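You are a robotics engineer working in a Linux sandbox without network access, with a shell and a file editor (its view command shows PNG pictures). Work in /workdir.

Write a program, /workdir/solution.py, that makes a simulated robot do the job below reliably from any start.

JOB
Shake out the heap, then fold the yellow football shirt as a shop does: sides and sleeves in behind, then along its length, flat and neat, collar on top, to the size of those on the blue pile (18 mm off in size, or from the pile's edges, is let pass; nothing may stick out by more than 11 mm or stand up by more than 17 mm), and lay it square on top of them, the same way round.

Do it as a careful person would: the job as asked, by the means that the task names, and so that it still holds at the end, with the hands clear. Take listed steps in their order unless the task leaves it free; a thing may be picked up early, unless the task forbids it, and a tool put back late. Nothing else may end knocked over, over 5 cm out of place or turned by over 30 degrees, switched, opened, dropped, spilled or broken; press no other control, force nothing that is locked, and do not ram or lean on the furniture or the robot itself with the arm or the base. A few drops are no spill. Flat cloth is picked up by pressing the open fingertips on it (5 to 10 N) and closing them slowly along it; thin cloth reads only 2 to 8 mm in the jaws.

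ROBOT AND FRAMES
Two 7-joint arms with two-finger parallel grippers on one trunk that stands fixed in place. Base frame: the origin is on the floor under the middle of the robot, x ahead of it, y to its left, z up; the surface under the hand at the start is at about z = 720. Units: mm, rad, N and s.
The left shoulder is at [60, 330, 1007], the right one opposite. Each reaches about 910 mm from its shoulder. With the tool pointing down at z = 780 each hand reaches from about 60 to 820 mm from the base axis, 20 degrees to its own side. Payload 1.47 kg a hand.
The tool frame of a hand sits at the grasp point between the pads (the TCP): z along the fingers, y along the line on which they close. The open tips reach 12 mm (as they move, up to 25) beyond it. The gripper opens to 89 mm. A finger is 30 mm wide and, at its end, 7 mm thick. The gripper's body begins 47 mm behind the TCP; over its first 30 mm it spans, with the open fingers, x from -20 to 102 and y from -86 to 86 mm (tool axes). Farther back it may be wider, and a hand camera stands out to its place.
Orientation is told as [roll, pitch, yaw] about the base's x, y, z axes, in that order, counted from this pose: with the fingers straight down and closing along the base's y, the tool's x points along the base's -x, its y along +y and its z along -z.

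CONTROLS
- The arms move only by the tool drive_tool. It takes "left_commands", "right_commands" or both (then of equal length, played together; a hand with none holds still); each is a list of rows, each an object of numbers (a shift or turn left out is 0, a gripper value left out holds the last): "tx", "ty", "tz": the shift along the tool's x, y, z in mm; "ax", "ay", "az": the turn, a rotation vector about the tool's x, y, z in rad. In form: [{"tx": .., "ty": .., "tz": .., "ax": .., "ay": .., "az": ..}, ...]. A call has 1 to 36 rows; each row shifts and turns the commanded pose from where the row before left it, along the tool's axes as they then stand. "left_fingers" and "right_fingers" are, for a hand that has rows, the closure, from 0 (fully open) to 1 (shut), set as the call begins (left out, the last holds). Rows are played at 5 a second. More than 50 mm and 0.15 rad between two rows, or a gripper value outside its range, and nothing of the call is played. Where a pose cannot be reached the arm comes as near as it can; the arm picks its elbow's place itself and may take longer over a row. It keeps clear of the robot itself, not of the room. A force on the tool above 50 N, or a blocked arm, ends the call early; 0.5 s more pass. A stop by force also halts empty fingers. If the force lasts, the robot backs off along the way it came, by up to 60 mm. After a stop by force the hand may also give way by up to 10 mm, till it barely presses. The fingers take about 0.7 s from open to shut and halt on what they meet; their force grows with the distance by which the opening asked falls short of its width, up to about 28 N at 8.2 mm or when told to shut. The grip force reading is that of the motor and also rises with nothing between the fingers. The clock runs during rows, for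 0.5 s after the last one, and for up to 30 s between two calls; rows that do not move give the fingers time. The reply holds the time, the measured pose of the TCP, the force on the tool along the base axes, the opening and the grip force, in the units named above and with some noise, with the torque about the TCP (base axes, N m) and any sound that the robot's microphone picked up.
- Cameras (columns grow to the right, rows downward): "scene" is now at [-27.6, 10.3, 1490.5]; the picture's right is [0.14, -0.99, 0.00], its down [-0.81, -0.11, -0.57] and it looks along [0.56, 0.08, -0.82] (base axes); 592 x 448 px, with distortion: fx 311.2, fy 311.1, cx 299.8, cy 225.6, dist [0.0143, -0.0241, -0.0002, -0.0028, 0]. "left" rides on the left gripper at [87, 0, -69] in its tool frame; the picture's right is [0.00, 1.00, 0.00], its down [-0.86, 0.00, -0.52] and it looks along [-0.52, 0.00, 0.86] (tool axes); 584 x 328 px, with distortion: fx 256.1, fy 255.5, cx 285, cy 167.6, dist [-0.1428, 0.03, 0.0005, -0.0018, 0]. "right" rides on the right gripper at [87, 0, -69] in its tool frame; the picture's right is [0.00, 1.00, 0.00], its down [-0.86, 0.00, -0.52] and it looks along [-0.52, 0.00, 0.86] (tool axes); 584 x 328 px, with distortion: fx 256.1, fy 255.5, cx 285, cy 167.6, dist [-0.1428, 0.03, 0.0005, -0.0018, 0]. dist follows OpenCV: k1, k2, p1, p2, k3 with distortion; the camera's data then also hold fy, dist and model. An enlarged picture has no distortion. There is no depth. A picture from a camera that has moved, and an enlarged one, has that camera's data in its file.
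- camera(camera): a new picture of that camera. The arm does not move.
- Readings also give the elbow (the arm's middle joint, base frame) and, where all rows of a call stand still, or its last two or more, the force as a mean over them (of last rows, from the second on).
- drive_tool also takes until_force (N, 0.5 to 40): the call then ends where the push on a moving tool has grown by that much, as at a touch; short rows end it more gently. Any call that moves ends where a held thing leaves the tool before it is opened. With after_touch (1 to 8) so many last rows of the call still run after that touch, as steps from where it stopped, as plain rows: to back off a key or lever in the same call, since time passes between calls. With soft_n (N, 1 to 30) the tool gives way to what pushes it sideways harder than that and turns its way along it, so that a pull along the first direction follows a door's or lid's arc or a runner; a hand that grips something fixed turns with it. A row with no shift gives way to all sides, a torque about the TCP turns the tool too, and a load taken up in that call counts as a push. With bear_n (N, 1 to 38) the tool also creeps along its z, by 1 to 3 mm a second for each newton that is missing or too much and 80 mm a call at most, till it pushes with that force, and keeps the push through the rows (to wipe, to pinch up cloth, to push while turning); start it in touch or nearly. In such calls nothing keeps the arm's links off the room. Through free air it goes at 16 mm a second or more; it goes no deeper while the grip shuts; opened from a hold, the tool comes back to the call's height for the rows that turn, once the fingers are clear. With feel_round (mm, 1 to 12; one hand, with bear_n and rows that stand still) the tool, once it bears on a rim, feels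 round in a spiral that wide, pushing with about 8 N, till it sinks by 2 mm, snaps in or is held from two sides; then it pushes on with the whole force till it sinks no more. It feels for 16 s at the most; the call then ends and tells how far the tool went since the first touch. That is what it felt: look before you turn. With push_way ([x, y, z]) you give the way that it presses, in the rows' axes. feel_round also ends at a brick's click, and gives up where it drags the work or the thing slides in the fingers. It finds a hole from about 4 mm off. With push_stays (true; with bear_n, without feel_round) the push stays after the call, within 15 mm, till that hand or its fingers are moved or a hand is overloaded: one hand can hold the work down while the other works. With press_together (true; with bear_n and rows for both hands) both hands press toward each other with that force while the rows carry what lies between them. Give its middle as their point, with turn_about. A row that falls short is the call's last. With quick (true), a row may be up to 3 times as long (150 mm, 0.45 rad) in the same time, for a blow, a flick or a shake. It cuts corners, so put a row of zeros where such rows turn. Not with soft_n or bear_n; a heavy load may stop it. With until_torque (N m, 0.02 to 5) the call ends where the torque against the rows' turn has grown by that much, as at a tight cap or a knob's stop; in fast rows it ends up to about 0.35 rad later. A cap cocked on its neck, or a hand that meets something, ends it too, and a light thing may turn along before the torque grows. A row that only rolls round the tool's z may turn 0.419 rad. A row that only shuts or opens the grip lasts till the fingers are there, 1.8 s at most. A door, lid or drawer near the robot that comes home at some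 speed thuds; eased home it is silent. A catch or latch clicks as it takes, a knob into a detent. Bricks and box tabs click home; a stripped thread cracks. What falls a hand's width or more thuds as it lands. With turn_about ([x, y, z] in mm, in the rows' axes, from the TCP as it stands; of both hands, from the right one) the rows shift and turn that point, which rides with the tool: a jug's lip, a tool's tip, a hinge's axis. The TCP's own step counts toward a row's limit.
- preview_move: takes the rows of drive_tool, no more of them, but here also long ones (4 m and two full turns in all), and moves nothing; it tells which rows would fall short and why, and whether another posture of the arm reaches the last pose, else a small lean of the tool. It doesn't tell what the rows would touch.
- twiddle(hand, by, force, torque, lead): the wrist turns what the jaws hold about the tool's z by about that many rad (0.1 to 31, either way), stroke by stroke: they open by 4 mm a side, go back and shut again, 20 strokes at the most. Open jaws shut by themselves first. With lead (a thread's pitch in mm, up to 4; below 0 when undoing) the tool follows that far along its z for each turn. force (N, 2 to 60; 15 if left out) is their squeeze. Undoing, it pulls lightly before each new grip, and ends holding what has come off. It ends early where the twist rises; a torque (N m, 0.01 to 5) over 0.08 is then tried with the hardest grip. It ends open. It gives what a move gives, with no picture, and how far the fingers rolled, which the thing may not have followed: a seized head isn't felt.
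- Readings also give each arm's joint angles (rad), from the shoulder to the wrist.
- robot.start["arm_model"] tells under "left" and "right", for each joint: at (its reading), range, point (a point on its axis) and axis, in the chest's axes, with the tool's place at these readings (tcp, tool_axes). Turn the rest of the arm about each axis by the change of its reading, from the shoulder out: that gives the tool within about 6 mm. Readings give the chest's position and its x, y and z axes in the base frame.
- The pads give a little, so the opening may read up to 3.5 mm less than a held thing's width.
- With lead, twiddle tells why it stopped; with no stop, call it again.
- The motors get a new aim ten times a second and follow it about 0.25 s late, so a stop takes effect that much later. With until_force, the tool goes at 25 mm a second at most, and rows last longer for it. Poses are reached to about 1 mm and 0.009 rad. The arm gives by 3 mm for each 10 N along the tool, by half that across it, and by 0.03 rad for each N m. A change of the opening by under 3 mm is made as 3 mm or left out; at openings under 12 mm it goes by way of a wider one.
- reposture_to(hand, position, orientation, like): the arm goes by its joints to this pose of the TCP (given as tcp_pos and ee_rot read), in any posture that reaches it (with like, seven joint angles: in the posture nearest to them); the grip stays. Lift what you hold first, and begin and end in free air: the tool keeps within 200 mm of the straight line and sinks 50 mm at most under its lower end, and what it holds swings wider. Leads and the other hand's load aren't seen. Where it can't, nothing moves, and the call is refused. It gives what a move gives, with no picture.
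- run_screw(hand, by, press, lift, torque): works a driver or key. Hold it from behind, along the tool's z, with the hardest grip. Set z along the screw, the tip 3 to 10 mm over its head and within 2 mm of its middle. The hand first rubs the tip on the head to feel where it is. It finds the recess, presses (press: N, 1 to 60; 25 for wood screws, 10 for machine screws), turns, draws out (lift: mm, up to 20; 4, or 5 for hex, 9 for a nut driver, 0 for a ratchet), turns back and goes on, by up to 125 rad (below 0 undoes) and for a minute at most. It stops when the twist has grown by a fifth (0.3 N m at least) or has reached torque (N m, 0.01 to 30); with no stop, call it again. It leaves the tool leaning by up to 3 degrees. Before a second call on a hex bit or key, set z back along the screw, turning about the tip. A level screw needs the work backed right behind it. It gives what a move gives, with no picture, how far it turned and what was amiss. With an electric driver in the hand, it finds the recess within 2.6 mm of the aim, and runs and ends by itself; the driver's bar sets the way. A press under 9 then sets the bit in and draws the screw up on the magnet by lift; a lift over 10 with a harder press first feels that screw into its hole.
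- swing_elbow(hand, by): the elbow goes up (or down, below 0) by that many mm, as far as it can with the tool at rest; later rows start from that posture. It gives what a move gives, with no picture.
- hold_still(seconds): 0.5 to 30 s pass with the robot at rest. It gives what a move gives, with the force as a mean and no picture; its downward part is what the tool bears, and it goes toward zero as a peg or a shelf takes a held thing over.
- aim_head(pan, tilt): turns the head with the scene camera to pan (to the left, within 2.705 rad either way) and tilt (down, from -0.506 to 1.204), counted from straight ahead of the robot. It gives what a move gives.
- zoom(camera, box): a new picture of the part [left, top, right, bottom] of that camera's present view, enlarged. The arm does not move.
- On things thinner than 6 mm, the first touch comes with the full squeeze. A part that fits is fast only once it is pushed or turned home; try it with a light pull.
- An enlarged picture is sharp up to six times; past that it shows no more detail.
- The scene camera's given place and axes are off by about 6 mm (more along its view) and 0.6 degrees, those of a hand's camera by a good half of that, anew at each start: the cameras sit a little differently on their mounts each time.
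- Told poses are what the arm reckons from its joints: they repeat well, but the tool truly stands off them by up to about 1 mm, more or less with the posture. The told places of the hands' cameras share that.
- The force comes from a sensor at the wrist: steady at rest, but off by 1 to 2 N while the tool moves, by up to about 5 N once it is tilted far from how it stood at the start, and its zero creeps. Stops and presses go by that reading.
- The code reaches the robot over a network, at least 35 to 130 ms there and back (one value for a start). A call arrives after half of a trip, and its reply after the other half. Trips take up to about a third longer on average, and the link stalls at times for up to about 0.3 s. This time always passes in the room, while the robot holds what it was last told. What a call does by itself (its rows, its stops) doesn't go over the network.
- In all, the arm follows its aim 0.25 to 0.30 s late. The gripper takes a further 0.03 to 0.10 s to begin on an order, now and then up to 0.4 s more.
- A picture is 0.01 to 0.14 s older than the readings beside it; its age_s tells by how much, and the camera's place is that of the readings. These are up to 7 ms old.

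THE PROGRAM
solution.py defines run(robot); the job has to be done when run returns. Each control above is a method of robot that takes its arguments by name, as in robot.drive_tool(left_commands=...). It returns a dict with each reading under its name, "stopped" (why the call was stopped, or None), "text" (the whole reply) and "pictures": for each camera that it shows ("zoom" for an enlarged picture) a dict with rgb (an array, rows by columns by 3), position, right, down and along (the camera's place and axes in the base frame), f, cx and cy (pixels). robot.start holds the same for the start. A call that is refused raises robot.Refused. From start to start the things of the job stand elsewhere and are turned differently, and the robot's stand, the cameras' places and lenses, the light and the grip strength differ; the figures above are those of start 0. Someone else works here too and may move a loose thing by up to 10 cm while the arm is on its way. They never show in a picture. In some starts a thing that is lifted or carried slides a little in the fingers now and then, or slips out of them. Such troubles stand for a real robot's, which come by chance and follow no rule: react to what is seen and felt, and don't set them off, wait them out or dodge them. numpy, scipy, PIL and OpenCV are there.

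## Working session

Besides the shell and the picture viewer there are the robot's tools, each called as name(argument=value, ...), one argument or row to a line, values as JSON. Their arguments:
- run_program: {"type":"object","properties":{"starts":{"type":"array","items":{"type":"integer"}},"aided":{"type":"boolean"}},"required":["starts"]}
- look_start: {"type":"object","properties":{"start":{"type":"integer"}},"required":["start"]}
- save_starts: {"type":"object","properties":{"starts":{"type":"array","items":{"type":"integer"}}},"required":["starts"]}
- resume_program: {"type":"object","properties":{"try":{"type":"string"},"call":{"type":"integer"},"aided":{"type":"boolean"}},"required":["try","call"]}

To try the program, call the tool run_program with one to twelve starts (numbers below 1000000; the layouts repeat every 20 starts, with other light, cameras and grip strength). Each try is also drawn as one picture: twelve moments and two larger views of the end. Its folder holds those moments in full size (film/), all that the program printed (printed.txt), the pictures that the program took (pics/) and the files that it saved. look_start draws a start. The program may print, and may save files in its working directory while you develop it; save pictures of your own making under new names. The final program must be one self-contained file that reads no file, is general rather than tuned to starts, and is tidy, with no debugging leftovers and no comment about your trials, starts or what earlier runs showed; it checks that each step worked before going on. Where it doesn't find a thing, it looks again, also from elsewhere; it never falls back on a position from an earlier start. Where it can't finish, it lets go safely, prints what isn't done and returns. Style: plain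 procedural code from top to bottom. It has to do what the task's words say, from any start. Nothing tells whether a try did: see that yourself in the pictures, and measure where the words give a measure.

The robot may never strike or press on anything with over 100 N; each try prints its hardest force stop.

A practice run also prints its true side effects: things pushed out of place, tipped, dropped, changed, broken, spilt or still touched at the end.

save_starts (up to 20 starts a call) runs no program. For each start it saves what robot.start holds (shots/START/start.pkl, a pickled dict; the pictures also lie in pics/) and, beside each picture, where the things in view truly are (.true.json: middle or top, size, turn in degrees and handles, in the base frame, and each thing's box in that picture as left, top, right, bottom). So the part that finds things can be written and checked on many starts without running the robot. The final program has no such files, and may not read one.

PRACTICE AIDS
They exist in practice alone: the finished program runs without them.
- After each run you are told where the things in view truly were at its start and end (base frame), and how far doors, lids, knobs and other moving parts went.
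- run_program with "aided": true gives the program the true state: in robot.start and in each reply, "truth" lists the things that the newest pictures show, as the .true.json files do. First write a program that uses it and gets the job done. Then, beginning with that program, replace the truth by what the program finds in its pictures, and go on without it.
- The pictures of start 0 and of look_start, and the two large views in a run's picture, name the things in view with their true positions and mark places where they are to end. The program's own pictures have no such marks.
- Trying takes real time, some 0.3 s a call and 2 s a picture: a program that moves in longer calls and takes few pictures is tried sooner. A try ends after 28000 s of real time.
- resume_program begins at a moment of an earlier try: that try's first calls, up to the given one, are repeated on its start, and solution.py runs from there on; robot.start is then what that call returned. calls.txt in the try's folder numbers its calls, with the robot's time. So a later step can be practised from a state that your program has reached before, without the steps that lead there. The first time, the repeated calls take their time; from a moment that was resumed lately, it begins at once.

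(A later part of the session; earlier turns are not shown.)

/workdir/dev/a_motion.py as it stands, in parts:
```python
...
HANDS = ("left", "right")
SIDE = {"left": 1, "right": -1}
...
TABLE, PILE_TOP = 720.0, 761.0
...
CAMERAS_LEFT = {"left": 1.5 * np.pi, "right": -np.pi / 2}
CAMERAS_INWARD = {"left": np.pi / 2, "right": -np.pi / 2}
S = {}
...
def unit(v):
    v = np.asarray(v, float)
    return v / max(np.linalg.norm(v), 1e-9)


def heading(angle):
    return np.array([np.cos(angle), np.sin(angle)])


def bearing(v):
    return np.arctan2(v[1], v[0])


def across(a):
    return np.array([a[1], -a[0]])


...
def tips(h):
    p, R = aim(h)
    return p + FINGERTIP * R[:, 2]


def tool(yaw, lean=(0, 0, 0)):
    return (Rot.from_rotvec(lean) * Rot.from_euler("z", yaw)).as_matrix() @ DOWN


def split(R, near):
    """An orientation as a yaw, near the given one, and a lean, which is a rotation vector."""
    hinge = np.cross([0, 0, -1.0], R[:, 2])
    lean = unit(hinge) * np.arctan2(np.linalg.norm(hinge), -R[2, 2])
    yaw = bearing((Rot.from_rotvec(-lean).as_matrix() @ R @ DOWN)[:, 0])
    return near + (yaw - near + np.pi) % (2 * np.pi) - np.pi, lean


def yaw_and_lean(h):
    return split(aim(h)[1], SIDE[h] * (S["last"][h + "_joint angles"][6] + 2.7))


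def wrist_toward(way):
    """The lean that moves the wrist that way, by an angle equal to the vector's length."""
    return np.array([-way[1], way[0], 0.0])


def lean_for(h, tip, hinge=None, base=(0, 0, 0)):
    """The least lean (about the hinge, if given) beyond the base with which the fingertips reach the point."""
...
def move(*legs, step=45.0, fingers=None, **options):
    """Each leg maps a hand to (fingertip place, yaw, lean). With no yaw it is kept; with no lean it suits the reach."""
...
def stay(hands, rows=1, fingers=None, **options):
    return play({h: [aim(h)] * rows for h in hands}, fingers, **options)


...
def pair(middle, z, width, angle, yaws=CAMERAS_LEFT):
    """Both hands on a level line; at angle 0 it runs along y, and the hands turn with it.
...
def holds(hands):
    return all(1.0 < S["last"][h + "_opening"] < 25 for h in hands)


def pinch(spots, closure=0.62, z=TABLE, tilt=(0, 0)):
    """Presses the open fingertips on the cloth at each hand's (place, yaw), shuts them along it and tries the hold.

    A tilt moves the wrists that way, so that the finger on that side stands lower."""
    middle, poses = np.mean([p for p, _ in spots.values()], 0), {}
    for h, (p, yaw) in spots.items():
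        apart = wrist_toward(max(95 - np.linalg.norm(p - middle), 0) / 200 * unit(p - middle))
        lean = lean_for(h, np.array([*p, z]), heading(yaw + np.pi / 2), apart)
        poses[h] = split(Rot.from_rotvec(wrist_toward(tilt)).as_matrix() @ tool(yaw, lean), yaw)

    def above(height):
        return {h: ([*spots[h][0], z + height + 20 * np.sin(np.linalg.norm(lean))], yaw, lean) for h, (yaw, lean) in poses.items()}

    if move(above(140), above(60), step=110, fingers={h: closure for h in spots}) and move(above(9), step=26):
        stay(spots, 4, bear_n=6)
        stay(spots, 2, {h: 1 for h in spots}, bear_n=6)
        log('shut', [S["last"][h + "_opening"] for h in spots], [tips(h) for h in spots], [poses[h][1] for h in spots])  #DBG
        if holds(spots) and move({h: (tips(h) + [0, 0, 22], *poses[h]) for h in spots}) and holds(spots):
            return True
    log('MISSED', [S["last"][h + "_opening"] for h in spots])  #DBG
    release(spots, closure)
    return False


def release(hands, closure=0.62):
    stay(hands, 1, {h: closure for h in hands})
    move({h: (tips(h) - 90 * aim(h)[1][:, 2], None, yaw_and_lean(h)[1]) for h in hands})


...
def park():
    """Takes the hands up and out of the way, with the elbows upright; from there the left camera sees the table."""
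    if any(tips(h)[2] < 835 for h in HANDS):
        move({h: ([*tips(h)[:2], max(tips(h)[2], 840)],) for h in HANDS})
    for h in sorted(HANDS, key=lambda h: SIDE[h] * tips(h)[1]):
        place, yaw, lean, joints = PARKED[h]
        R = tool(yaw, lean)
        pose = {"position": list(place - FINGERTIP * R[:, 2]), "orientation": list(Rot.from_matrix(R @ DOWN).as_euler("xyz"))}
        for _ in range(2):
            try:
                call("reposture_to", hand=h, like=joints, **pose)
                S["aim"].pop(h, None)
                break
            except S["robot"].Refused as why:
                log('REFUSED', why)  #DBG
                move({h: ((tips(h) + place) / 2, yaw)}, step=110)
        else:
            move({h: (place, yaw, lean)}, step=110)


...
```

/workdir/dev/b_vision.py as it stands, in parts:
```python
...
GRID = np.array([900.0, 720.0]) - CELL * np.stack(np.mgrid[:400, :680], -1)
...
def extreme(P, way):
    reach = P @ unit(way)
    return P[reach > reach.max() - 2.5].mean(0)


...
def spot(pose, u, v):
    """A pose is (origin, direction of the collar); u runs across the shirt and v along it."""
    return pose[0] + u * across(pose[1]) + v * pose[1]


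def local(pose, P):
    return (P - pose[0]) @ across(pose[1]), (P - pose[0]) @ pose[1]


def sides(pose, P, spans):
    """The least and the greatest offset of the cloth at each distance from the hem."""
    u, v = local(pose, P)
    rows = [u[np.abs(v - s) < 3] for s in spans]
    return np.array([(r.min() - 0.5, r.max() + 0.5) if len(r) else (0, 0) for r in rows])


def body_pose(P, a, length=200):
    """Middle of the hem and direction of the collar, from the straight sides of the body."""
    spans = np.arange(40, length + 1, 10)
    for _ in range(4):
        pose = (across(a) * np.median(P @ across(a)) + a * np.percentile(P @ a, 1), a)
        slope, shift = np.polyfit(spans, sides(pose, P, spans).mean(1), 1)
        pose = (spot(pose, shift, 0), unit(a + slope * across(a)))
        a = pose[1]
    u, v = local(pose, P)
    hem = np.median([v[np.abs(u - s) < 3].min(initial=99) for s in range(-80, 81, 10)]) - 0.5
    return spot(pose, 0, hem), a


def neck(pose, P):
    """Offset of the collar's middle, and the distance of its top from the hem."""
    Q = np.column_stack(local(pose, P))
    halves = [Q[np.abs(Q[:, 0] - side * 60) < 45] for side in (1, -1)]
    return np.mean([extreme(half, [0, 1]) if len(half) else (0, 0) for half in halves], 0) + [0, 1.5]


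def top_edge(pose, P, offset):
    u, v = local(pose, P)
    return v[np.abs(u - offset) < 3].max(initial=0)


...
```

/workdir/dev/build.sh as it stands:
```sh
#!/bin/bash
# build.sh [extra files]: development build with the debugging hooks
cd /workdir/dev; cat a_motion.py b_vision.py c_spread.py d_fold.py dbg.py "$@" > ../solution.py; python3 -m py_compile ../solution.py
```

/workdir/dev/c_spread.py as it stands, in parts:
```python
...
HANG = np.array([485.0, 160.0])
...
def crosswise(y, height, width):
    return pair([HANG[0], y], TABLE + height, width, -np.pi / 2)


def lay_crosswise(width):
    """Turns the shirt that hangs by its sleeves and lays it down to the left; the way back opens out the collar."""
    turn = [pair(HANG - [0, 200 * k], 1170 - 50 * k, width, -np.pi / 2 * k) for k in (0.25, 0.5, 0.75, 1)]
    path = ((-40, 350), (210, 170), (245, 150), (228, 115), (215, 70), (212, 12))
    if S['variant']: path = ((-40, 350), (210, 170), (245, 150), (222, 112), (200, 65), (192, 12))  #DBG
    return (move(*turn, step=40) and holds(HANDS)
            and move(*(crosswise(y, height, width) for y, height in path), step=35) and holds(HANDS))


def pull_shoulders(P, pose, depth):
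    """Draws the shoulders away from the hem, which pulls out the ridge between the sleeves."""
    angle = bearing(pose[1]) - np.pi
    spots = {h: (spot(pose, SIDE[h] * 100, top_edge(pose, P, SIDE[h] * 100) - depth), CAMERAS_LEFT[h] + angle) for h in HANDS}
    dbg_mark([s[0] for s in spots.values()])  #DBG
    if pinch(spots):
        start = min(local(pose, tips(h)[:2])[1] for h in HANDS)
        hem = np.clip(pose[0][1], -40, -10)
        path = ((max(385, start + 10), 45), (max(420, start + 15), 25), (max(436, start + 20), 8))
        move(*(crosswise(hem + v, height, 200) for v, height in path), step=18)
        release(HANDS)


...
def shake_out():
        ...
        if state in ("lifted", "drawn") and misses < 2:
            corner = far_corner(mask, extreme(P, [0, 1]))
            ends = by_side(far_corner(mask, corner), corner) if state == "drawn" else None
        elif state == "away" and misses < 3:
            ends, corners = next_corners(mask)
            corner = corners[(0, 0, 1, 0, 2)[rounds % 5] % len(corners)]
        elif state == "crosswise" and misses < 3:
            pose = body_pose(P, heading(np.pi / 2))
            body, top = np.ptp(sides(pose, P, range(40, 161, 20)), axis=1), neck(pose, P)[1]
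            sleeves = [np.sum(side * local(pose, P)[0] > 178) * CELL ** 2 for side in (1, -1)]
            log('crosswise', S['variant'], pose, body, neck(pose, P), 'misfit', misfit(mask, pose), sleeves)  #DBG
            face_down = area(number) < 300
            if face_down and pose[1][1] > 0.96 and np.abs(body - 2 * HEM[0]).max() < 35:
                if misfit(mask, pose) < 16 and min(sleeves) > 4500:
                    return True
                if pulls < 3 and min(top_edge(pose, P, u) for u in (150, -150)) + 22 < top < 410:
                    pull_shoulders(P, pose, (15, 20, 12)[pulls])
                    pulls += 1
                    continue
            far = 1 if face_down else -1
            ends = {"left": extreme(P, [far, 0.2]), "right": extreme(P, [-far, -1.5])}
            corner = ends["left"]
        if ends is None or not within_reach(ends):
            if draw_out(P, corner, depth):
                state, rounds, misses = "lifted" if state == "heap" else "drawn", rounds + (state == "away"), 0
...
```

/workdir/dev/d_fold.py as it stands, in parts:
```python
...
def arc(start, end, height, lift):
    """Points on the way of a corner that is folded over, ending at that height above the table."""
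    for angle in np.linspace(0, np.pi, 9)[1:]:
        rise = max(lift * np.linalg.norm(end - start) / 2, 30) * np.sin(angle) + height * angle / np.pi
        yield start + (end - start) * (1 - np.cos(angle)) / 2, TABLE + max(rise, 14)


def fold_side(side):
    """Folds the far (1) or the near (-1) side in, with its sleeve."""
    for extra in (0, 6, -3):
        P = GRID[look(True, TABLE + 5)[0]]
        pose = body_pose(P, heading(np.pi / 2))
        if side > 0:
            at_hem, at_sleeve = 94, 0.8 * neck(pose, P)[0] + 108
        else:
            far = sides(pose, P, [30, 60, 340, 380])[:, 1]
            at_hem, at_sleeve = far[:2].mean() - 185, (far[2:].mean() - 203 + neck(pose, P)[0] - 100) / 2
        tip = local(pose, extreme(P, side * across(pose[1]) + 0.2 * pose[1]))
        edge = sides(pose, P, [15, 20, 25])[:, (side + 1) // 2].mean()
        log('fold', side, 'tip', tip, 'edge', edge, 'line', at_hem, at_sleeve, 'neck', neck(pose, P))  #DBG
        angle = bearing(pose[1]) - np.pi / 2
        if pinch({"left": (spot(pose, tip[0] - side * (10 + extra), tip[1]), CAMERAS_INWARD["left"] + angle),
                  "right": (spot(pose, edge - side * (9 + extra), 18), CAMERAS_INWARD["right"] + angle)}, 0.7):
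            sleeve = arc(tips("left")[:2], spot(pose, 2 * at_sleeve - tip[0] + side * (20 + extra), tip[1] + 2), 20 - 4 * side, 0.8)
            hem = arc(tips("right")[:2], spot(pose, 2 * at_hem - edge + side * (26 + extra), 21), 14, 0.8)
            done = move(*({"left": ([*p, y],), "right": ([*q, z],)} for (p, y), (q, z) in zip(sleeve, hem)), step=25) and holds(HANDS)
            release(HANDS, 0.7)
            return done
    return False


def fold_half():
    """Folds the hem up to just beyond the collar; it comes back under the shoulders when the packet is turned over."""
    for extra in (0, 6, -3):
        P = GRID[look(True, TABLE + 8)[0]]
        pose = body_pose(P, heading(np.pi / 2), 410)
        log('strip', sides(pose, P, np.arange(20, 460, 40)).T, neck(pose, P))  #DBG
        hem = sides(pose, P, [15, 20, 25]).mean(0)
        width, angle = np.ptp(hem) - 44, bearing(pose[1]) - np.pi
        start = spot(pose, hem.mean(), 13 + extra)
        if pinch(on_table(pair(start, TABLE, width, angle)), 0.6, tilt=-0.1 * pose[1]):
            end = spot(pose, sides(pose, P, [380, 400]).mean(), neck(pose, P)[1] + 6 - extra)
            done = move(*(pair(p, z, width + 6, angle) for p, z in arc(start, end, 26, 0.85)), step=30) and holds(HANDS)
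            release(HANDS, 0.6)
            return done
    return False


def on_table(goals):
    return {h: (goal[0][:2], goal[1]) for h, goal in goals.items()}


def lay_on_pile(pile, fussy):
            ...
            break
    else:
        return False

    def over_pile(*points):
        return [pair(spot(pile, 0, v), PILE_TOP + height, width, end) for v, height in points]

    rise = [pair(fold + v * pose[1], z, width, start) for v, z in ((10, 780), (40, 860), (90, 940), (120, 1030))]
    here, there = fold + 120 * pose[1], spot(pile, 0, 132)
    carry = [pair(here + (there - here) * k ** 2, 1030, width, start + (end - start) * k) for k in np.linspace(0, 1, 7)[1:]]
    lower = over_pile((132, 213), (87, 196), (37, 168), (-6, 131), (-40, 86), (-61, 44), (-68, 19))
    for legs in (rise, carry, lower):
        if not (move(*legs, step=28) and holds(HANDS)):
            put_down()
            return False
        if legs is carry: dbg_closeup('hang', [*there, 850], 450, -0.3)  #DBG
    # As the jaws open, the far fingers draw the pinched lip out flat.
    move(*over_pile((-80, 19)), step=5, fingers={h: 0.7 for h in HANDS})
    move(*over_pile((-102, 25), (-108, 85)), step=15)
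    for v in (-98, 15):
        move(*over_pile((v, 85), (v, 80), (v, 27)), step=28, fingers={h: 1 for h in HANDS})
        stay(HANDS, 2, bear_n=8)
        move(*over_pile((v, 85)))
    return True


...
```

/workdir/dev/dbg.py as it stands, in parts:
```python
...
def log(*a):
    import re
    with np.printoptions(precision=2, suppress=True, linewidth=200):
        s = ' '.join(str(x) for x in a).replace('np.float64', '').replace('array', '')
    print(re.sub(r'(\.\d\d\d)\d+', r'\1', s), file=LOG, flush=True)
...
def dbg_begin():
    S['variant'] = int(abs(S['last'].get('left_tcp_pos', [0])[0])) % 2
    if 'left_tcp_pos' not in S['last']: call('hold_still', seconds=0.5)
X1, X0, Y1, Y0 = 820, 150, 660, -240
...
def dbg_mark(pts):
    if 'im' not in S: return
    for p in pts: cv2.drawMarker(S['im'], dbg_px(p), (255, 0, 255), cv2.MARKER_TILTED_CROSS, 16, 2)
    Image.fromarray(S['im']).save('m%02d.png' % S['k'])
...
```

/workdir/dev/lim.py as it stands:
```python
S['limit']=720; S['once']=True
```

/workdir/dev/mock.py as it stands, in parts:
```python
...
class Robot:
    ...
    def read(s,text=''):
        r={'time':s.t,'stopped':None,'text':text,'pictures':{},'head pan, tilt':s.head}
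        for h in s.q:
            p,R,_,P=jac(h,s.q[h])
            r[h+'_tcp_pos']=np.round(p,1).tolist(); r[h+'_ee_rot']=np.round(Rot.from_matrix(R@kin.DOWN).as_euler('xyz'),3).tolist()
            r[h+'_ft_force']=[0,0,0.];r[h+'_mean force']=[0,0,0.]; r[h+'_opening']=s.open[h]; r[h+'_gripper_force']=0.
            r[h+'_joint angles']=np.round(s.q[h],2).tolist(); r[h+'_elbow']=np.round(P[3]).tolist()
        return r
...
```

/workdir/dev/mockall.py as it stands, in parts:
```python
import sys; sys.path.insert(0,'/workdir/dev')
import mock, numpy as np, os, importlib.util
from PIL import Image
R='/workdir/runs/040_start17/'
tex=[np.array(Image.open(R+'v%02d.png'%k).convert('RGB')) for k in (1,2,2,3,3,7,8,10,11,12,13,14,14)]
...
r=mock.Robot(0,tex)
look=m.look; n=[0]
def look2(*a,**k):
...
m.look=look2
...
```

```bash
cd /workdir/dev; cp -r /workdir/dev /workdir/dev_045 2>/dev/null; python3 - <<'E'
import re
def sub(f, a, b):
    s = open(f).read(); assert s.count(a) == 1, (f, a, s.count(a)); open(f, 'w').write(s.replace(a, b))
sub('a_motion.py', '''    middle, poses = np.mean([p for p, _ in spots.values()], 0), {}
    for h, (p, yaw) in spots.items():
        apart = wrist_toward(max(95 - np.linalg.norm(p - middle), 0) / 200 * unit(p - middle))
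        lean = lean_for(h, np.array([*p, z]), heading(yaw + np.pi / 2), apart)
        poses[h] = split(Rot.from_rotvec(wrist_toward(tilt)).as_matrix() @ tool(yaw, lean), yaw)

    def above(height):
        return {h: ([*spots[h][0], z + height + 20 * np.sin(np.linalg.norm(lean))], yaw, lean) for h, (yaw, lean) in poses.items()}

    if move(above(140), above(60), step=110, fingers={h: closure for h in spots}) and move(above(9), step=26):
        stay(spots, 4, bear_n=6)
        stay(spots, 2, {h: 1 for h in spots}, bear_n=6)
        log('shut', [S["last"][h + "_opening"] for h in spots], [tips(h) for h in spots], [poses[h][1] for h in spots])  #DBG
        if holds(spots) and move({h: (tips(h) + [0, 0, 22], *poses[h]) for h in spots}) and holds(spots):
            return True
''', '''    middle = np.mean([p for p, _ in spots.values()], 0)

    def above(height):
        goals = {}
        for h, (p, yaw) in spots.items():
            apart = max(95 - np.linalg.norm(p - middle), 0) / 200 * unit(p - middle)
            lean = lean_for(h, np.array([*p, z + height]), heading(yaw + np.pi / 2), wrist_toward(apart + tilt))
            goals[h] = ([*p, z + height + 20 * np.sin(np.linalg.norm(lean))], yaw, lean)
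        return goals

    if move(above(140), above(60), step=110, fingers={h: closure for h in spots}) and move(above(9), step=26):
        stay(spots, 4, bear_n=6)
        stay(spots, 2, {h: 1 for h in spots}, bear_n=6)
        log('shut', [S["last"][h + "_opening"] for h in spots], [tips(h) for h in spots], [above(9)[h][2] for h in spots])  #DBG
        if holds(spots) and move({h: (tips(h) + [0, 0, 22], *above(9)[h][1:]) for h in spots}) and holds(spots):
            return True
''')
sub('a_motion.py', '''        move({h: ([*tips(h)[:2], max(tips(h)[2], 840)],) for h in HANDS})''',
 '''        move({h: ([*tips(h)[:2], max(tips(h)[2], 840)], *yaw_and_lean(h)) for h in HANDS})''')
sub('b_vision.py', '''        slope, shift = np.polyfit(spans, sides(pose, P, spans).mean(1), 1)
''', '''        edges = sides(pose, P, spans)
        odd = np.ptp(edges, axis=1) - np.median(np.ptp(edges, axis=1))
        slope, shift = np.polyfit(spans, edges.mean(1), 1, w=1 / (1 + (odd / 6) ** 2))
''')
sub('c_spread.py', '''    turn = [pair(HANG - [0, 200 * k], 1170 - 50 * k, width, -np.pi / 2 * k) for k in (0.25, 0.5, 0.75, 1)]
    path = ((-40, 350), (210, 170), (245, 150), (228, 115), (215, 70), (212, 12))
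    if S['variant']: path = ((-40, 350), (210, 170), (245, 150), (222, 112), (200, 65), (192, 12))  #DBG
    return (move(*turn, step=40) and holds(HANDS)
''', '''    turn = [pair(HANG - [0, 245 * k], 1170 - 55 * k, width, -np.pi / 2 * k) for k in (0.25, 0.5, 0.75, 1)]
    path = ((200, 170), (235, 150), (219, 115), (207, 70), (205, 12))
    return (move(*turn, step=40) and stay(HANDS, 4) and holds(HANDS)
''')
sub('c_spread.py', '''    spots = {h: (spot(pose, SIDE[h] * 100, top_edge(pose, P, SIDE[h] * 100) - depth), CAMERAS_LEFT[h] + angle) for h in HANDS}
    dbg_mark([s[0] for s in spots.values()])  #DBG
    if pinch(spots):
        start = min(local(pose, tips(h)[:2])[1] for h in HANDS)
        hem = np.clip(pose[0][1], -40, -10)
        path = ((max(385, start + 10), 45), (max(420, start + 15), 25), (max(436, start + 20), 8))
        move(*(crosswise(hem + v, height, 200) for v, height in path), step=18)
        release(HANDS)
''', '''    spots = {h: (spot(pose, SIDE[h] * 87, top_edge(pose, P, SIDE[h] * 87) - depth), CAMERAS_LEFT[h] + angle) for h in HANDS}
    dbg_mark([s[0] for s in spots.values()])  #DBG
    if pinch(spots, 0.7, tilt=0.08 * pose[1]):
        hem = np.clip(pose[0][1], -45, -15)
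        move(*(crosswise(hem + v, height, 178) for v, height in ((395, 45), (430, 25), (446, 8))), step=18)
        release(HANDS, 0.7)
''')
sub('c_spread.py', "range(40, 161, 20)", "range(40, 141, 20)")
sub('c_spread.py', "log('crosswise', S['variant'], pose", "log('crosswise', 0, pose")
sub('c_spread.py', '''                if pulls < 3 and min(top_edge(pose, P, u) for u in (150, -150)) + 22 < top < 410:
                    pull_shoulders(P, pose, (15, 20, 12)[pulls])''', '''                if pulls < 3 and min(top_edge(pose, P, u) for u in (150, -150)) + 22 < top < 345 - pose[0][1]:
                    pull_shoulders(P, pose, (11, 15, 8)[pulls])''')
sub('dbg.py', "    S['variant'] = int(abs(S['last'].get('left_tcp_pos', [0])[0])) % 2\n", "")
s = open('d_fold.py').read()
a = s.index('def fold_side'); b = s.index('def on_table')
s = s[:a] + '''def fold_side(side):
    """Folds the far (1) or the near (-1) side in, with its sleeve.

    The near sleeve is too close to the shoulder for an upright hand; it is taken at a slant, by its upper edge."""
    slant = 0.0 if side > 0 else 1.0
    into, along = np.array([[-side * np.cos(slant), -np.sin(slant)], [-side * np.sin(slant), np.cos(slant)]])
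    for extra in (0, 6, -3):
        P = GRID[look(True, TABLE + 5)[0]]
        pose = body_pose(P, heading(np.pi / 2))
        if side > 0:
            at_hem, at_sleeve = 100, 0.8 * neck(pose, P)[0] + 113
        else:
            far = sides(pose, P, [30, 60, 340, 380])[:, 1]
            at_hem, at_sleeve = far[:2].mean() - 197, (far[2:].mean() - 213 + neck(pose, P)[0] - 105) / 2
        tip = local(pose, extreme(P, side * across(pose[1]) + 0.2 * pose[1]))
        grip = tip + (10 + extra) * into + 8 * slant * along
        edge = sides(pose, P, [15, 20, 25])[:, (side + 1) // 2].mean()
        log('fold', side, 'tip', tip, 'edge', edge, 'line', at_hem, at_sleeve, 'neck', neck(pose, P))  #DBG
        yaws = {h: CAMERAS_INWARD[h] + bearing(pose[1]) - np.pi / 2 for h in HANDS}
        if pinch({"left": (spot(pose, *grip), yaws["left"] - slant),
                  "right": (spot(pose, edge - side * (9 + extra), 18), yaws["right"])}, 0.7):
            u, v = grip + 10 * into
            sleeve = arc(tips("left")[:2], spot(pose, 2 * at_sleeve - u, v + 2), 20 - 4 * side, 0.8)
            hem = arc(tips("right")[:2], spot(pose, 2 * at_hem - edge + side * (26 + extra), 21), 14, 0.8)
            turns = yaws["left"] + slant * np.linspace(-1, 1, 9)[1:]
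            legs = ({"left": ([*p, y], yaw), "right": ([*q, z],)} for (p, y), (q, z), yaw in zip(sleeve, hem, turns))
            done = move(*legs, step=25) and holds(HANDS)
            release(HANDS, 0.7)
            return done
    return False


def fold_half():
    """Folds the hem up to the collar."""
    for extra in (0, 6, -3):
        P = GRID[look(True, TABLE + 8)[0]]
        pose = body_pose(P, heading(np.pi / 2), 410)
        log('strip', sides(pose, P, np.arange(20, 460, 40)).T, neck(pose, P))  #DBG
        hem = sides(pose, P, [15, 20, 25]).mean(0)
        width, angle = max(np.ptp(hem) - 44, 140), bearing(pose[1]) - np.pi
        start = spot(pose, hem.mean(), 13 + extra)
        if pinch(on_table(pair(start, TABLE, width, angle)), 0.6, tilt=-0.1 * pose[1]):
            end = spot(pose, sides(pose, P, [380, 400]).mean(), neck(pose, P)[1] - 30 - extra)
            done = move(*(pair(p, z, width + 6, angle) for p, z in arc(start, end, 26, 0.85)), step=30) and holds(HANDS)
            release(HANDS, 0.6)
            return done
    return False


''' + s[b:]
open('d_fold.py', 'w').write(s)
sub('d_fold.py', "spot(pile, 0, 132)", "spot(pile, 0, 138)")
sub('d_fold.py', "((132, 213), (87, 196), (37, 168), (-6, 131), (-40, 86), (-61, 44), (-68, 19))", "((138, 213), (94, 196), (44, 168), (1, 131), (-33, 86), (-54, 44), (-61, 19))")
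sub('d_fold.py', "over_pile((-80, 19))", "over_pile((-73, 19))")
sub('d_fold.py', "over_pile((-102, 25), (-108, 85))", "over_pile((-95, 25), (-101, 85))")
sub('d_fold.py', "for v in (-98, 15)", "for v in (-92, 15)")
E
echo "S['limit']=760; S['once']=True" > lim.py; ./build.sh lim.py; python3 mockall.py 436 -213 25; grep -E '^(look|state|taut|crosswise|MISSED|PUT|fold|packet|faults|on pile|REFUSED|shut)' /tmp/mock/log.txt | cut -c1-190 | head -60
```

```text
Not done: the shirt doesn't lie on the pile
done 213 287.4000000000002
look 1 call 4 t 5.0
state heap area 28796.0 number 144.0
shut [4.0] [([472.8, 131.5, 729. ])] [([-0.,  0.,  0.])]
look 2 call 18 t 26.200
state lifted area 53188.0 number 1040.0
shut [4.0] [([453.6, 156.8, 729. ])] [([0., 0., 0.])]
look 3 call 32 t 47.4
state drawn area 53188.0 number 1040.0
shut [4.0, 4.0] [([447.5, 562.7, 729. ]), ([453.5, 156.8, 729. ])] [([0., 0., 0.]), ([0., 0., 0.])]
taut 564 0.0
look 4 call 57 t 76.399
state away area 59184.0 number 0.0
shut [4.0] [([472.7, 149.1, 729. ])] [([-0.,  0.,  0.])]
look 5 call 71 t 97.999
state drawn area 59184.0 number 0.0
shut [4.0, 4.0] [([687.4, 471.3, 729. ]), ([681.47,  20.32, 734.86])] [([0., 0., 0.]), ([0.28, 0.1 , 0.  ])]
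taut 564 0.0
look 6 call 94 t 125.599
state away area 128772.0 number 1972.0
shut [4.0, 4.0] [([700.7, 502.1, 729. ]), ([687.4,  -8.7, 729. ])] [([0., 0., 0.]), ([0., 0., 0.])]
taut 564 0.0
look 7 call 117 t 158.600
state crosswise area 121448.0 number 0.0
crosswise 0 (([487.63, -33.24]), ([0.07, 1.  ])) [348.11 349.83 348.11 348.11 346.11 346.11] [  0.25 351.31] misfit 62.032 [(3720.0), (3596.0)]
shut [4.0, 4.0] [([597.04, 289.22, 730.81]), ([422.5 , 289.17, 735.49])] [([-0.08,  0.04,  0.  ]), ([-0.1 , -0.31,  0.  ])]
look 8 call 130 t 175.200
state crosswise area 167840.0 number 0.0
crosswise 0 (([492.96, -18.27]), ([0.01, 1.  ])) [351.08 349.08 349.08 347.08 345.05 343.08] [-13.8  465.34] misfit 12.0 [(6196.0), (6808.0)]
look 9 call 134 t 180.200
fold 1 tip ((256.694), (361.630)) edge 175.314 line 100 100.913 neck [-15.11 464.4 ]
shut [4.0, 4.0] [([745.1, 340.5, 729. ]), ([659.5,  -1.9, 729. ])] [([0., 0., 0.]), ([0., 0., 0.])]
look 10 call 147 t 198.600
fold -1 tip ((-230.993), (356.043)) edge -133.364 line -64.696 -79.583 neck [ 25.32 471.2 ]
shut [4.0, 4.0] [([245.07, 336.74, 734.96]), ([334.4,   1.4, 729. ])] [([-0.16,  0.25,  0.  ]), ([0., 0., 0.])]
look 11 call 160 t 218.600
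shut [4.0, 4.0] [([562.98, -12.07, 732.23]), ([422.86, -10.93, 732.23])] [([0.1 , 0.12, 0.  ]), ([ 0.1 , -0.13,  0.  ])]
look 12 call 175 t 241.600
packet (([499., 336.]), ([0., 1.])) [(203.0), (237.000)]
shut [4.0, 4.0] [([568.96, 239.6 , 732.23]), ([428.96, 239.49, 732.5 ])] [([0.1 , 0.12, 0.  ]), ([ 0.1 , -0.14,  0.  ])]
faults ["the shirt doesn't lie on the pile"]
```

```bash
cd /workdir/dev; python3 - <<'E'
def sub(f, a, b):
    s = open(f).read(); assert s.count(a) == 1, (f, a, s.count(a)); open(f, 'w').write(s.replace(a, b))
sub('c_spread.py', "tilt=0.08 * pose[1]", "tilt=np.clip((345 - neck(pose, P)[1]) / 300, 0, 0.08) * pose[1]")
E
echo "S['limit']=640; S['once']=True" > lim.py; ./build.sh lim.py; python3 mockall.py 620 -400 -25
```

```text
call 182  left SHORT 5 at [ 731. -254. 1044.] q [0.57 1.22 0.44 0.46 0.02 0.52 1.55]
call 183  left SHORT 24 at [ -93.  -87. 1270.] q [-1.89 -0.58 -1.49  0.71  2.34 -1.66 -1.79]
call 185  left SHORT 10 at [502. 388. 652.] q [-3.01 -1.91  3.05  0.04  2.72 -1.66 -3.03]
call 186  left SHORT 50 at [519. 364. 729.] q [-2.98 -1.78  3.    0.05  2.77 -1.66 -3.05]
Traceback (most recent call last):
  File "/workdir/dev/mockall.py", line 14, in <module>
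    m.run(r); print('done',r.n,r.t)
    ~~~~~^^^
  File "/workdir/solution.py", line 793, in run
    if not shake_out():
           ~~~~~~~~~^^
  File "/workdir/solution.py", line 648, in shake_out
    if draw_out(P, corner, depth):
       ~~~~~~~~^^^^^^^^^^^^^^^^^^
  File "/workdir/solution.py", line 501, in draw_out
    done = move(shifted(["left"], [0, 0, 140]), {"left": ([450, 110, 1230], np.pi)}, {"left": ([450, 90, 1390],)}, step=110)
  File "/workdir/solution.py", line 152, in move
    return play(paths, fingers, **({"quick": True} if quick else {}), **options)
  File "/workdir/solution.py", line 121, in play
    reply = call("drive_tool", **args, **options)
  File "/workdir/solution.py", line 50, in call
    dbg_call(name, args, reply)  #DBG
    ~~~~~~~~^^^^^^^^^^^^^^^^^^^
  File "/workdir/solution.py", line 838, in dbg_call
    if r['time'] - S.setdefault('t0', r['time']) > S.get('limit', 1e9): raise RuntimeError('time')
                                                                        ^^^^^^^^^^^^^^^^^^^^^^^^^^
RuntimeError: time
```

run_program(
  starts=[21,23,24,28,31,32,34,36,42,45,55,57],
  aided=true,
)

```text
start 21: the program crashed; ended at 646 s after 347 calls; force stops 0; side effects: none; picture: runs/046_start21/film.png
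truly, at the start (base frame, mm): yellow football shirt middle [451.0, 50.0, 755.0], its own corners (two of the hem, then the upper outer ends) [[532.0, 45.0, 722.0], [456.0, 27.0, 721.0], [434.0, 148.0, 721.0], [512.0, -23.0, 723.0]], the middle of its top edge [360.0, 103.0, 721.0], 17% lying open; folded blue shirt middle [509.0, -215.0, 751.0], turned -93.0 degrees; folded blue shirt middle [506.0, -226.0, 730.0], turned -95.0 degrees
truly, at the end (base frame, mm): yellow football shirt middle [486.0, 159.0, 727.0], its own corners (two of the hem, then the upper outer ends) [[662.0, -32.0, 729.0], [316.0, -28.0, 722.0], [219.0, 198.0, 731.0], [750.0, 202.0, 744.0]], the middle of its top edge [485.0, 271.0, 722.0], 62% lying open; leaflet middle [882.0, 410.0, 853.0], turned -87.0 degrees; folded blue shirt middle [509.0, -215.0, 751.0], turned -93.0 degrees; folded blue shirt middle [506.0, -226.0, 730.0], turned -95.0 degrees
Traceback (most recent call last):
  File "solution.py", line 793, in run
    if not shake_out():
           ~~~~~~~~~^^
  File "solution.py", line 616, in shake_out
    mask, number = look(state == "crosswise")
                   ~~~~^^^^^^^^^^^^^^^^^^^^^^
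  File "solution.py", line 319, in look
    park()
    ~~~~^^
  File "solution.py", line 234, in park
    call("reposture_to", hand=h, like=joints, **pose)
    ~~~~^^^^^^^^^^^^^^^^^^^^^^^^^^^^^^^^^^^^^^^^^^^^^
  File "solution.py", line 50, in call
    dbg_call(name, args, reply)  #DBG
    ~~~~~~~~^^^^^^^^^^^^^^^^^^^
  File "solution.py", line 838, in dbg_call
    if r['time'] - S.setdefault('t0', r['time']) > S.get('limit', 1e9): raise RuntimeError('time')
                                                                        ^^^^^^^^^^^^^^^^^^^^^^^^^^
RuntimeError: time

start 23: the program ran to its end; ended at 605 s after 328 calls; force stops 0; side effects: none; picture: runs/046_start23/film.png
truly, at the start (base frame, mm): yellow football shirt middle [469.0, 70.0, 755.0], its own corners (two of the hem, then the upper outer ends) [[388.0, 75.0, 722.0], [464.0, 93.0, 721.0], [486.0, -28.0, 721.0], [408.0, 143.0, 723.0]], the middle of its top edge [560.0, 17.0, 721.0], 17% lying open; folded blue shirt middle [458.0, -282.0, 751.0], turned -118.0 degrees; folded blue shirt middle [453.0, -283.0, 730.0], turned -121.0 degrees
truly, at the end (base frame, mm): yellow football shirt middle [455.0, -276.0, 774.0], its own corners (two of the hem, then the upper outer ends) [[573.0, -295.0, 773.0], [534.0, -394.0, 759.0], [465.0, -252.0, 772.0], [452.0, -307.0, 778.0]], the middle of its top edge [557.0, -341.0, 766.0], 27% lying open; folded blue shirt middle [458.0, -282.0, 751.0], turned -118.0 degrees; folded blue shirt middle [453.0, -283.0, 730.0], turned -121.0 degrees
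The shirt lies folded on the pile.

start 24: the program ran to its end; ended at 362 s after 204 calls; force stops 0; side effects: none; picture: runs/046_start24/film.png
truly, at the start (base frame, mm): yellow football shirt middle [469.0, 70.0, 755.0], its own corners (two of the hem, then the upper outer ends) [[388.0, 75.0, 722.0], [464.0, 93.0, 721.0], [486.0, -28.0, 721.0], [408.0, 143.0, 723.0]], the middle of its top edge [560.0, 17.0, 721.0], 17% lying open; folded blue shirt middle [462.0, -208.0, 751.0], turned -65.0 degrees; folded blue shirt middle [464.0, -216.0, 730.0], turned -68.0 degrees
truly, at the end (base frame, mm): yellow football shirt middle [463.0, -206.0, 774.0], its own corners (two of the hem, then the upper outer ends) [[548.0, -103.0, 759.0], [590.0, -234.0, 772.0], [456.0, -194.0, 767.0], [501.0, -224.0, 781.0]], the middle of its top edge [572.0, -149.0, 756.0], 29% lying open; folded blue shirt middle [462.0, -208.0, 751.0], turned -65.0 degrees; folded blue shirt middle [464.0, -216.0, 730.0], turned -68.0 degrees
The shirt lies folded on the pile.

start 28: the program crashed; ended at 648 s after 342 calls; force stops 0; side effects: kit shirt is still touched; picture: runs/046_start28/film.png
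truly, at the start (base frame, mm): yellow football shirt middle [469.0, 70.0, 755.0], its own corners (two of the hem, then the upper outer ends) [[388.0, 74.0, 722.0], [464.0, 93.0, 721.0], [486.0, -28.0, 721.0], [408.0, 143.0, 723.0]], the middle of its top edge [560.0, 17.0, 721.0], 17% lying open; folded blue shirt middle [549.0, -232.0, 751.0], turned -80.0 degrees; folded blue shirt middle [551.0, -233.0, 730.0], turned -83.0 degrees
truly, at the end (base frame, mm): yellow football shirt middle [492.0, 163.0, 726.0], its own corners (two of the hem, then the upper outer ends) [[655.0, -35.0, 722.0], [312.0, -45.0, 728.0], [230.0, 220.0, 730.0], [759.0, 211.0, 736.0]], the middle of its top edge [492.0, 288.0, 722.0], 66% lying open; leaflet middle [883.0, 411.0, 853.0], turned -87.0 degrees
Traceback (most recent call last):
  File "solution.py", line 793, in run
    if not shake_out():
           ~~~~~~~~~^^
  File "solution.py", line 641, in shake_out
    pull_shoulders(P, pose, (11, 15, 8)[pulls])
    ~~~~~~~~~~~~~~^^^^^^^^^^^^^^^^^^^^^^^^^^^^^
  File "solution.py", line 567, in pull_shoulders
    if pinch(spots, 0.7, tilt=np.clip((345 - neck(pose, P)[1]) / 300, 0, 0.08) * pose[1]):
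       ~~~~~^^^^^^^^^^^^^^^^^^^^^^^^^^^^^^^^^^^^^^^^^^^^^^^^^^^^^^^^^^^^^^^^^^^^^^^^^^^^^
  File "solution.py", line 199, in pinch
    stay(spots, 2, {h: 1 for h in spots}, bear_n=6)
    ~~~~^^^^^^^^^^^^^^^^^^^^^^^^^^^^^^^^^^^^^^^^^^^
  File "solution.py", line 156, in stay
    return play({h: [aim(h)] * rows for h in hands}, fingers, **options)
  File "solution.py", line 121, in play
    reply = call("drive_tool", **args, **options)
  File "solution.py", line 50, in call
    dbg_call(name, args, reply)  #DBG
    ~~~~~~~~^^^^^^^^^^^^^^^^^^^
  File "solution.py", line 838, in dbg_call
    if r['time'] - S.setdefault('t0', r['time']) > S.get('limit', 1e9): raise RuntimeError('time')
                                                                        ^^^^^^^^^^^^^^^^^^^^^^^^^^
RuntimeError: time

start 31: the program crashed; ended at 643 s after 333 calls; force stops 0; side effects: none; picture: runs/046_start31/film.png
truly, at the start (base frame, mm): yellow football shirt middle [451.0, 50.0, 755.0], its own corners (two of the hem, then the upper outer ends) [[532.0, 45.0, 722.0], [456.0, 27.0, 721.0], [434.0, 148.0, 721.0], [512.0, -23.0, 723.0]], the middle of its top edge [360.0, 103.0, 721.0], 17% lying open; folded blue shirt middle [471.0, -204.0, 751.0], turned -74.0 degrees; folded blue shirt middle [474.0, -206.0, 730.0], turned -77.0 degrees
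truly, at the end (base frame, mm): yellow football shirt middle [503.0, 308.0, 733.0], its own corners (two of the hem, then the upper outer ends) [[540.0, 448.0, 722.0], [458.0, 432.0, 721.0], [547.0, 290.0, 740.0], [460.0, 315.0, 736.0]], the middle of its top edge [486.0, 409.0, 722.0], 25% lying open; folded blue shirt middle [471.0, -204.0, 751.0], turned -74.0 degrees; folded blue shirt middle [474.0, -206.0, 730.0], turned -77.0 degrees
Traceback (most recent call last):
  File "solution.py", line 799, in run
    pile = find_pile()
  File "solution.py", line 473, in find_pile
    pic = look_down(place)
  File "solution.py", line 465, in look_down
    stay(["right"], 2)
    ~~~~^^^^^^^^^^^^^^
  File "solution.py", line 156, in stay
    return play({h: [aim(h)] * rows for h in hands}, fingers, **options)
  File "solution.py", line 121, in play
    reply = call("drive_tool", **args, **options)
  File "solution.py", line 50, in call
    dbg_call(name, args, reply)  #DBG
    ~~~~~~~~^^^^^^^^^^^^^^^^^^^
  File "solution.py", line 838, in dbg_call
    if r['time'] - S.setdefault('t0', r['time']) > S.get('limit', 1e9): raise RuntimeError('time')
                                                                        ^^^^^^^^^^^^^^^^^^^^^^^^^^
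RuntimeError: time

start 32: the program crashed; ended at 644 s after 355 calls; force stops 0; side effects: none; picture: runs/046_start32/film.png
truly, at the start (base frame, mm): yellow football shirt middle [469.0, 70.0, 755.0], its own corners (two of the hem, then the upper outer ends) [[388.0, 74.0, 722.0], [464.0, 93.0, 721.0], [486.0, -28.0, 721.0], [408.0, 143.0, 723.0]], the middle of its top edge [560.0, 17.0, 721.0], 17% lying open; folded blue shirt middle [566.0, -215.0, 751.0], turned -89.0 degrees; folded blue shirt middle [564.0, -223.0, 730.0], turned -92.0 degrees
truly, at the end (base frame, mm): yellow football shirt middle [459.0, 214.0, 725.0], its own corners (two of the hem, then the upper outer ends) [[534.0, -28.0, 737.0], [312.0, -40.0, 726.0], [225.0, 324.0, 727.0], [460.0, 345.0, 739.0]], the middle of its top edge [479.0, 427.0, 722.0], 76% lying open; folded blue shirt middle [566.0, -215.0, 751.0], turned -89.0 degrees; folded blue shirt middle [564.0, -223.0, 730.0], turned -92.0 degrees
Traceback (most recent call last):
  File "solution.py", line 796, in run
    if not (fold_side(1) and fold_side(-1) and fold_half()):
                             ~~~~~~~~~^^^^
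  File "solution.py", line 684, in fold_side
    P = GRID[look(True, TABLE + 5)[0]]
             ~~~~^^^^^^^^^^^^^^^^^
  File "solution.py", line 319, in look
    park()
    ~~~~^^
  File "solution.py", line 234, in park
    call("reposture_to", hand=h, like=joints, **pose)
    ~~~~^^^^^^^^^^^^^^^^^^^^^^^^^^^^^^^^^^^^^^^^^^^^^
  File "solution.py", line 50, in call
    dbg_call(name, args, reply)  #DBG
    ~~~~~~~~^^^^^^^^^^^^^^^^^^^
  File "solution.py", line 838, in dbg_call
    if r['time'] - S.setdefault('t0', r['time']) > S.get('limit', 1e9): raise RuntimeError('time')
                                                                        ^^^^^^^^^^^^^^^^^^^^^^^^^^
RuntimeError: time

start 34: the program ran to its end; ended at 628 s after 357 calls; force stops 0; side effects: none; picture: runs/046_start34/film.png
truly, at the start (base frame, mm): yellow football shirt middle [451.0, 50.0, 755.0], its own corners (two of the hem, then the upper outer ends) [[532.0, 45.0, 722.0], [456.0, 27.0, 721.0], [434.0, 148.0, 721.0], [512.0, -23.0, 723.0]], the middle of its top edge [360.0, 103.0, 721.0], 17% lying open; folded blue shirt middle [484.0, -279.0, 751.0], turned -64.0 degrees; folded blue shirt middle [487.0, -286.0, 730.0], turned -66.0 degrees
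truly, at the end (base frame, mm): yellow football shirt middle [475.0, -286.0, 774.0], its own corners (two of the hem, then the upper outer ends) [[540.0, -157.0, 772.0], [619.0, -274.0, 777.0], [460.0, -248.0, 766.0], [504.0, -317.0, 775.0]], the middle of its top edge [587.0, -247.0, 779.0], 28% lying open; folded blue shirt middle [484.0, -279.0, 751.0], turned -64.0 degrees; folded blue shirt middle [487.0, -286.0, 730.0], turned -66.0 degrees
The shirt lies folded on the pile.

start 36: the program crashed; ended at 643 s after 331 calls; force stops 1, the hardest at 50 N; side effects: kit shirt is still touched; picture: runs/046_start36/film.png
truly, at the start (base frame, mm): yellow football shirt middle [469.0, 70.0, 755.0], its own corners (two of the hem, then the upper outer ends) [[388.0, 75.0, 722.0], [464.0, 93.0, 721.0], [486.0, -28.0, 721.0], [408.0, 143.0, 723.0]], the middle of its top edge [560.0, 17.0, 721.0], 17% lying open; folded blue shirt middle [474.0, -233.0, 751.0], turned -79.0 degrees; folded blue shirt middle [477.0, -235.0, 730.0], turned -81.0 degrees
truly, at the end (base frame, mm): yellow football shirt middle [499.0, 221.0, 729.0], its own corners (two of the hem, then the upper outer ends) [[525.0, -16.0, 759.0], [508.0, -27.0, 760.0], [473.0, 302.0, 755.0], [469.0, 330.0, 733.0]], the middle of its top edge [476.0, 437.0, 722.0], 46% lying open; folded blue shirt middle [474.0, -233.0, 751.0], turned -79.0 degrees; folded blue shirt middle [477.0, -235.0, 730.0], turned -81.0 degrees
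Traceback (most recent call last):
  File "solution.py", line 796, in run
    if not (fold_side(1) and fold_side(-1) and fold_half()):
                                               ~~~~~~~~~^^
  File "solution.py", line 718, in fold_half
    if pinch(on_table(pair(start, TABLE, width, angle)), 0.6, tilt=-0.1 * pose[1]):
       ~~~~~^^^^^^^^^^^^^^^^^^^^^^^^^^^^^^^^^^^^^^^^^^^^^^^^^^^^^^^^^^^^^^^^^^^^^^
  File "solution.py", line 201, in pinch
    if holds(spots) and move({h: (tips(h) + [0, 0, 22], *above(9)[h][1:]) for h in spots}) and holds(spots):
                        ~~~~^^^^^^^^^^^^^^^^^^^^^^^^^^^^^^^^^^^^^^^^^^^^^^^^^^^^^^^^^^^^^^
  File "solution.py", line 152, in move
    return play(paths, fingers, **({"quick": True} if quick else {}), **options)
  File "solution.py", line 121, in play
    reply = call("drive_tool", **args, **options)
  File "solution.py", line 50, in call
    dbg_call(name, args, reply)  #DBG
    ~~~~~~~~^^^^^^^^^^^^^^^^^^^
  File "solution.py", line 838, in dbg_call
    if r['time'] - S.setdefault('t0', r['time']) > S.get('limit', 1e9): raise RuntimeError('time')
                                                                        ^^^^^^^^^^^^^^^^^^^^^^^^^^
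RuntimeError: time

start 42: the program crashed; ended at 643 s after 352 calls; force stops 0; side effects: kit shirt is still touched; picture: runs/046_start42/film.png
truly, at the start (base frame, mm): yellow football shirt middle [451.0, 50.0, 755.0], its own corners (two of the hem, then the upper outer ends) [[532.0, 45.0, 722.0], [456.0, 27.0, 721.0], [434.0, 148.0, 721.0], [512.0, -23.0, 723.0]], the middle of its top edge [360.0, 103.0, 721.0], 17% lying open; folded blue shirt middle [458.0, -218.0, 751.0], turned -99.0 degrees; folded blue shirt middle [455.0, -232.0, 730.0], turned -101.0 degrees; leaflet middle [869.0, 410.0, 853.0], turned -90.0 degrees
truly, at the end (base frame, mm): yellow football shirt middle [484.0, 218.0, 724.0], its own corners (two of the hem, then the upper outer ends) [[656.0, -27.0, 728.0], [306.0, -23.0, 727.0], [234.0, 301.0, 721.0], [745.0, 343.0, 721.0]], the middle of its top edge [475.0, 428.0, 722.0], 93% lying open; leaflet middle [882.0, 410.0, 853.0], turned -87.0 degrees; folded blue shirt middle [458.0, -218.0, 751.0], turned -99.0 degrees; folded blue shirt middle [455.0, -232.0, 730.0], turned -101.0 degrees; leaflet middle [869.0, -360.0, 853.0], turned -90.0 degrees
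Traceback (most recent call last):
  File "solution.py", line 796, in run
    if not (fold_side(1) and fold_side(-1) and fold_half()):
            ~~~~~~~~~^^^
  File "solution.py", line 696, in fold_side
    if pinch({"left": (spot(pose, *grip), yaws["left"] - slant),
       ~~~~~^^^^^^^^^^^^^^^^^^^^^^^^^^^^^^^^^^^^^^^^^^^^^^^^^^^^
  File "solution.py", line 198, in pinch
    stay(spots, 4, bear_n=6)
    ~~~~^^^^^^^^^^^^^^^^^^^^
  File "solution.py", line 156, in stay
    return play({h: [aim(h)] * rows for h in hands}, fingers, **options)
  File "solution.py", line 121, in play
    reply = call("drive_tool", **args, **options)
  File "solution.py", line 50, in call
    dbg_call(name, args, reply)  #DBG
    ~~~~~~~~^^^^^^^^^^^^^^^^^^^
  File "solution.py", line 838, in dbg_call
    if r['time'] - S.setdefault('t0', r['time']) > S.get('limit', 1e9): raise RuntimeError('time')
                                                                        ^^^^^^^^^^^^^^^^^^^^^^^^^^
RuntimeError: time

start 45: the program crashed; ended at 642 s after 364 calls; force stops 0; side effects: kit shirt is still touched; picture: runs/046_start45/film.png
truly, at the start (base frame, mm): yellow football shirt middle [469.0, 70.0, 755.0], its own corners (two of the hem, then the upper outer ends) [[388.0, 74.0, 722.0], [464.0, 93.0, 721.0], [486.0, -28.0, 721.0], [408.0, 143.0, 723.0]], the middle of its top edge [560.0, 17.0, 721.0], 17% lying open; folded blue shirt middle [530.0, -375.0, 751.0], turned -88.0 degrees; folded blue shirt middle [528.0, -382.0, 730.0], turned -91.0 degrees
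truly, at the end (base frame, mm): yellow football shirt middle [491.0, 163.0, 1061.0], its own corners (two of the hem, then the upper outer ends) [[495.0, 336.0, 827.0], [478.0, -3.0, 823.0], [486.0, -125.0, 1169.0], [484.0, 447.0, 1179.0]], the middle of its top edge [479.0, 167.0, 1099.0], 12% lying open
Traceback (most recent call last):
  File "solution.py", line 793, in run
    if not shake_out():
           ~~~~~~~~~^^
  File "solution.py", line 657, in shake_out
    width, misses, pulls = hang_up(), 0, 0
                           ~~~~~~~^^
  File "solution.py", line 537, in hang_up
    if not (move(pair(HANG, 1170, width, 0)) and holds(HANDS)):
            ~~~~^^^^^^^^^^^^^^^^^^^^^^^^^^^^
  File "solution.py", line 152, in move
    return play(paths, fingers, **({"quick": True} if quick else {}), **options)
  File "solution.py", line 121, in play
    reply = call("drive_tool", **args, **options)
  File "solution.py", line 50, in call
    dbg_call(name, args, reply)  #DBG
    ~~~~~~~~^^^^^^^^^^^^^^^^^^^
  File "solution.py", line 838, in dbg_call
    if r['time'] - S.setdefault('t0', r['time']) > S.get('limit', 1e9): raise RuntimeError('time')
                                                                        ^^^^^^^^^^^^^^^^^^^^^^^^^^
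RuntimeError: time

start 55: the program ran to its end; ended at 520 s after 290 calls; force stops 0; side effects: none; picture: runs/046_start55/film.png
truly, at the start (base frame, mm): yellow football shirt middle [451.0, 50.0, 755.0], its own corners (two of the hem, then the upper outer ends) [[532.0, 45.0, 722.0], [456.0, 27.0, 721.0], [434.0, 148.0, 721.0], [512.0, -23.0, 723.0]], the middle of its top edge [360.0, 103.0, 721.0], 17% lying open; folded blue shirt middle [446.0, -213.0, 751.0], turned -91.0 degrees; folded blue shirt middle [444.0, -222.0, 730.0], turned -93.0 degrees
truly, at the end (base frame, mm): yellow football shirt middle [437.0, -216.0, 774.0], its own corners (two of the hem, then the upper outer ends) [[562.0, -158.0, 765.0], [566.0, -302.0, 763.0], [430.0, -185.0, 766.0], [457.0, -250.0, 775.0]], the middle of its top edge [552.0, -219.0, 768.0], 27% lying open; folded blue shirt middle [446.0, -213.0, 751.0], turned -91.0 degrees; folded blue shirt middle [444.0, -222.0, 730.0], turned -93.0 degrees
Not done: a part of it sticks out

start 57: the program crashed; ended at 642 s after 355 calls; force stops 0; side effects: kit shirt is still touched; picture: runs/046_start57/film.png
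truly, at the start (base frame, mm): yellow football shirt middle [451.0, 50.0, 755.0], its own corners (two of the hem, then the upper outer ends) [[532.0, 45.0, 722.0], [456.0, 27.0, 721.0], [434.0, 148.0, 721.0], [512.0, -23.0, 723.0]], the middle of its top edge [360.0, 103.0, 721.0], 17% lying open; folded blue shirt middle [436.0, -213.0, 751.0], turned -65.0 degrees; folded blue shirt middle [438.0, -221.0, 730.0], turned -67.0 degrees
truly, at the end (base frame, mm): yellow football shirt middle [485.0, 153.0, 1048.0], its own corners (two of the hem, then the upper outer ends) [[486.0, 419.0, 1177.0], [454.0, 161.0, 1025.0], [482.0, -109.0, 1169.0], [506.0, 273.0, 820.0]], the middle of its top edge [477.0, 14.0, 930.0], 19% lying open
Traceback (most recent call last):
  File "solution.py", line 793, in run
    if not shake_out():
           ~~~~~~~~~^^
  File "solution.py", line 657, in shake_out
    width, misses, pulls = hang_up(), 0, 0
                           ~~~~~~~^^
  File "solution.py", line 537, in hang_up
    if not (move(pair(HANG, 1170, width, 0)) and holds(HANDS)):
            ~~~~^^^^^^^^^^^^^^^^^^^^^^^^^^^^
  File "solution.py", line 152, in move
    return play(paths, fingers, **({"quick": True} if quick else {}), **options)
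  File "solution.py", line 121, in play
    reply = call("drive_tool", **args, **options)
  File "solution.py", line 50, in call
    dbg_call(name, args, reply)  #DBG
    ~~~~~~~~^^^^^^^^^^^^^^^^^^^
  File "solution.py", line 838, in dbg_call
    if r['time'] - S.setdefault('t0', r['time']) > S.get('limit', 1e9): raise RuntimeError('time')
                                                                        ^^^^^^^^^^^^^^^^^^^^^^^^^^
RuntimeError: time
```

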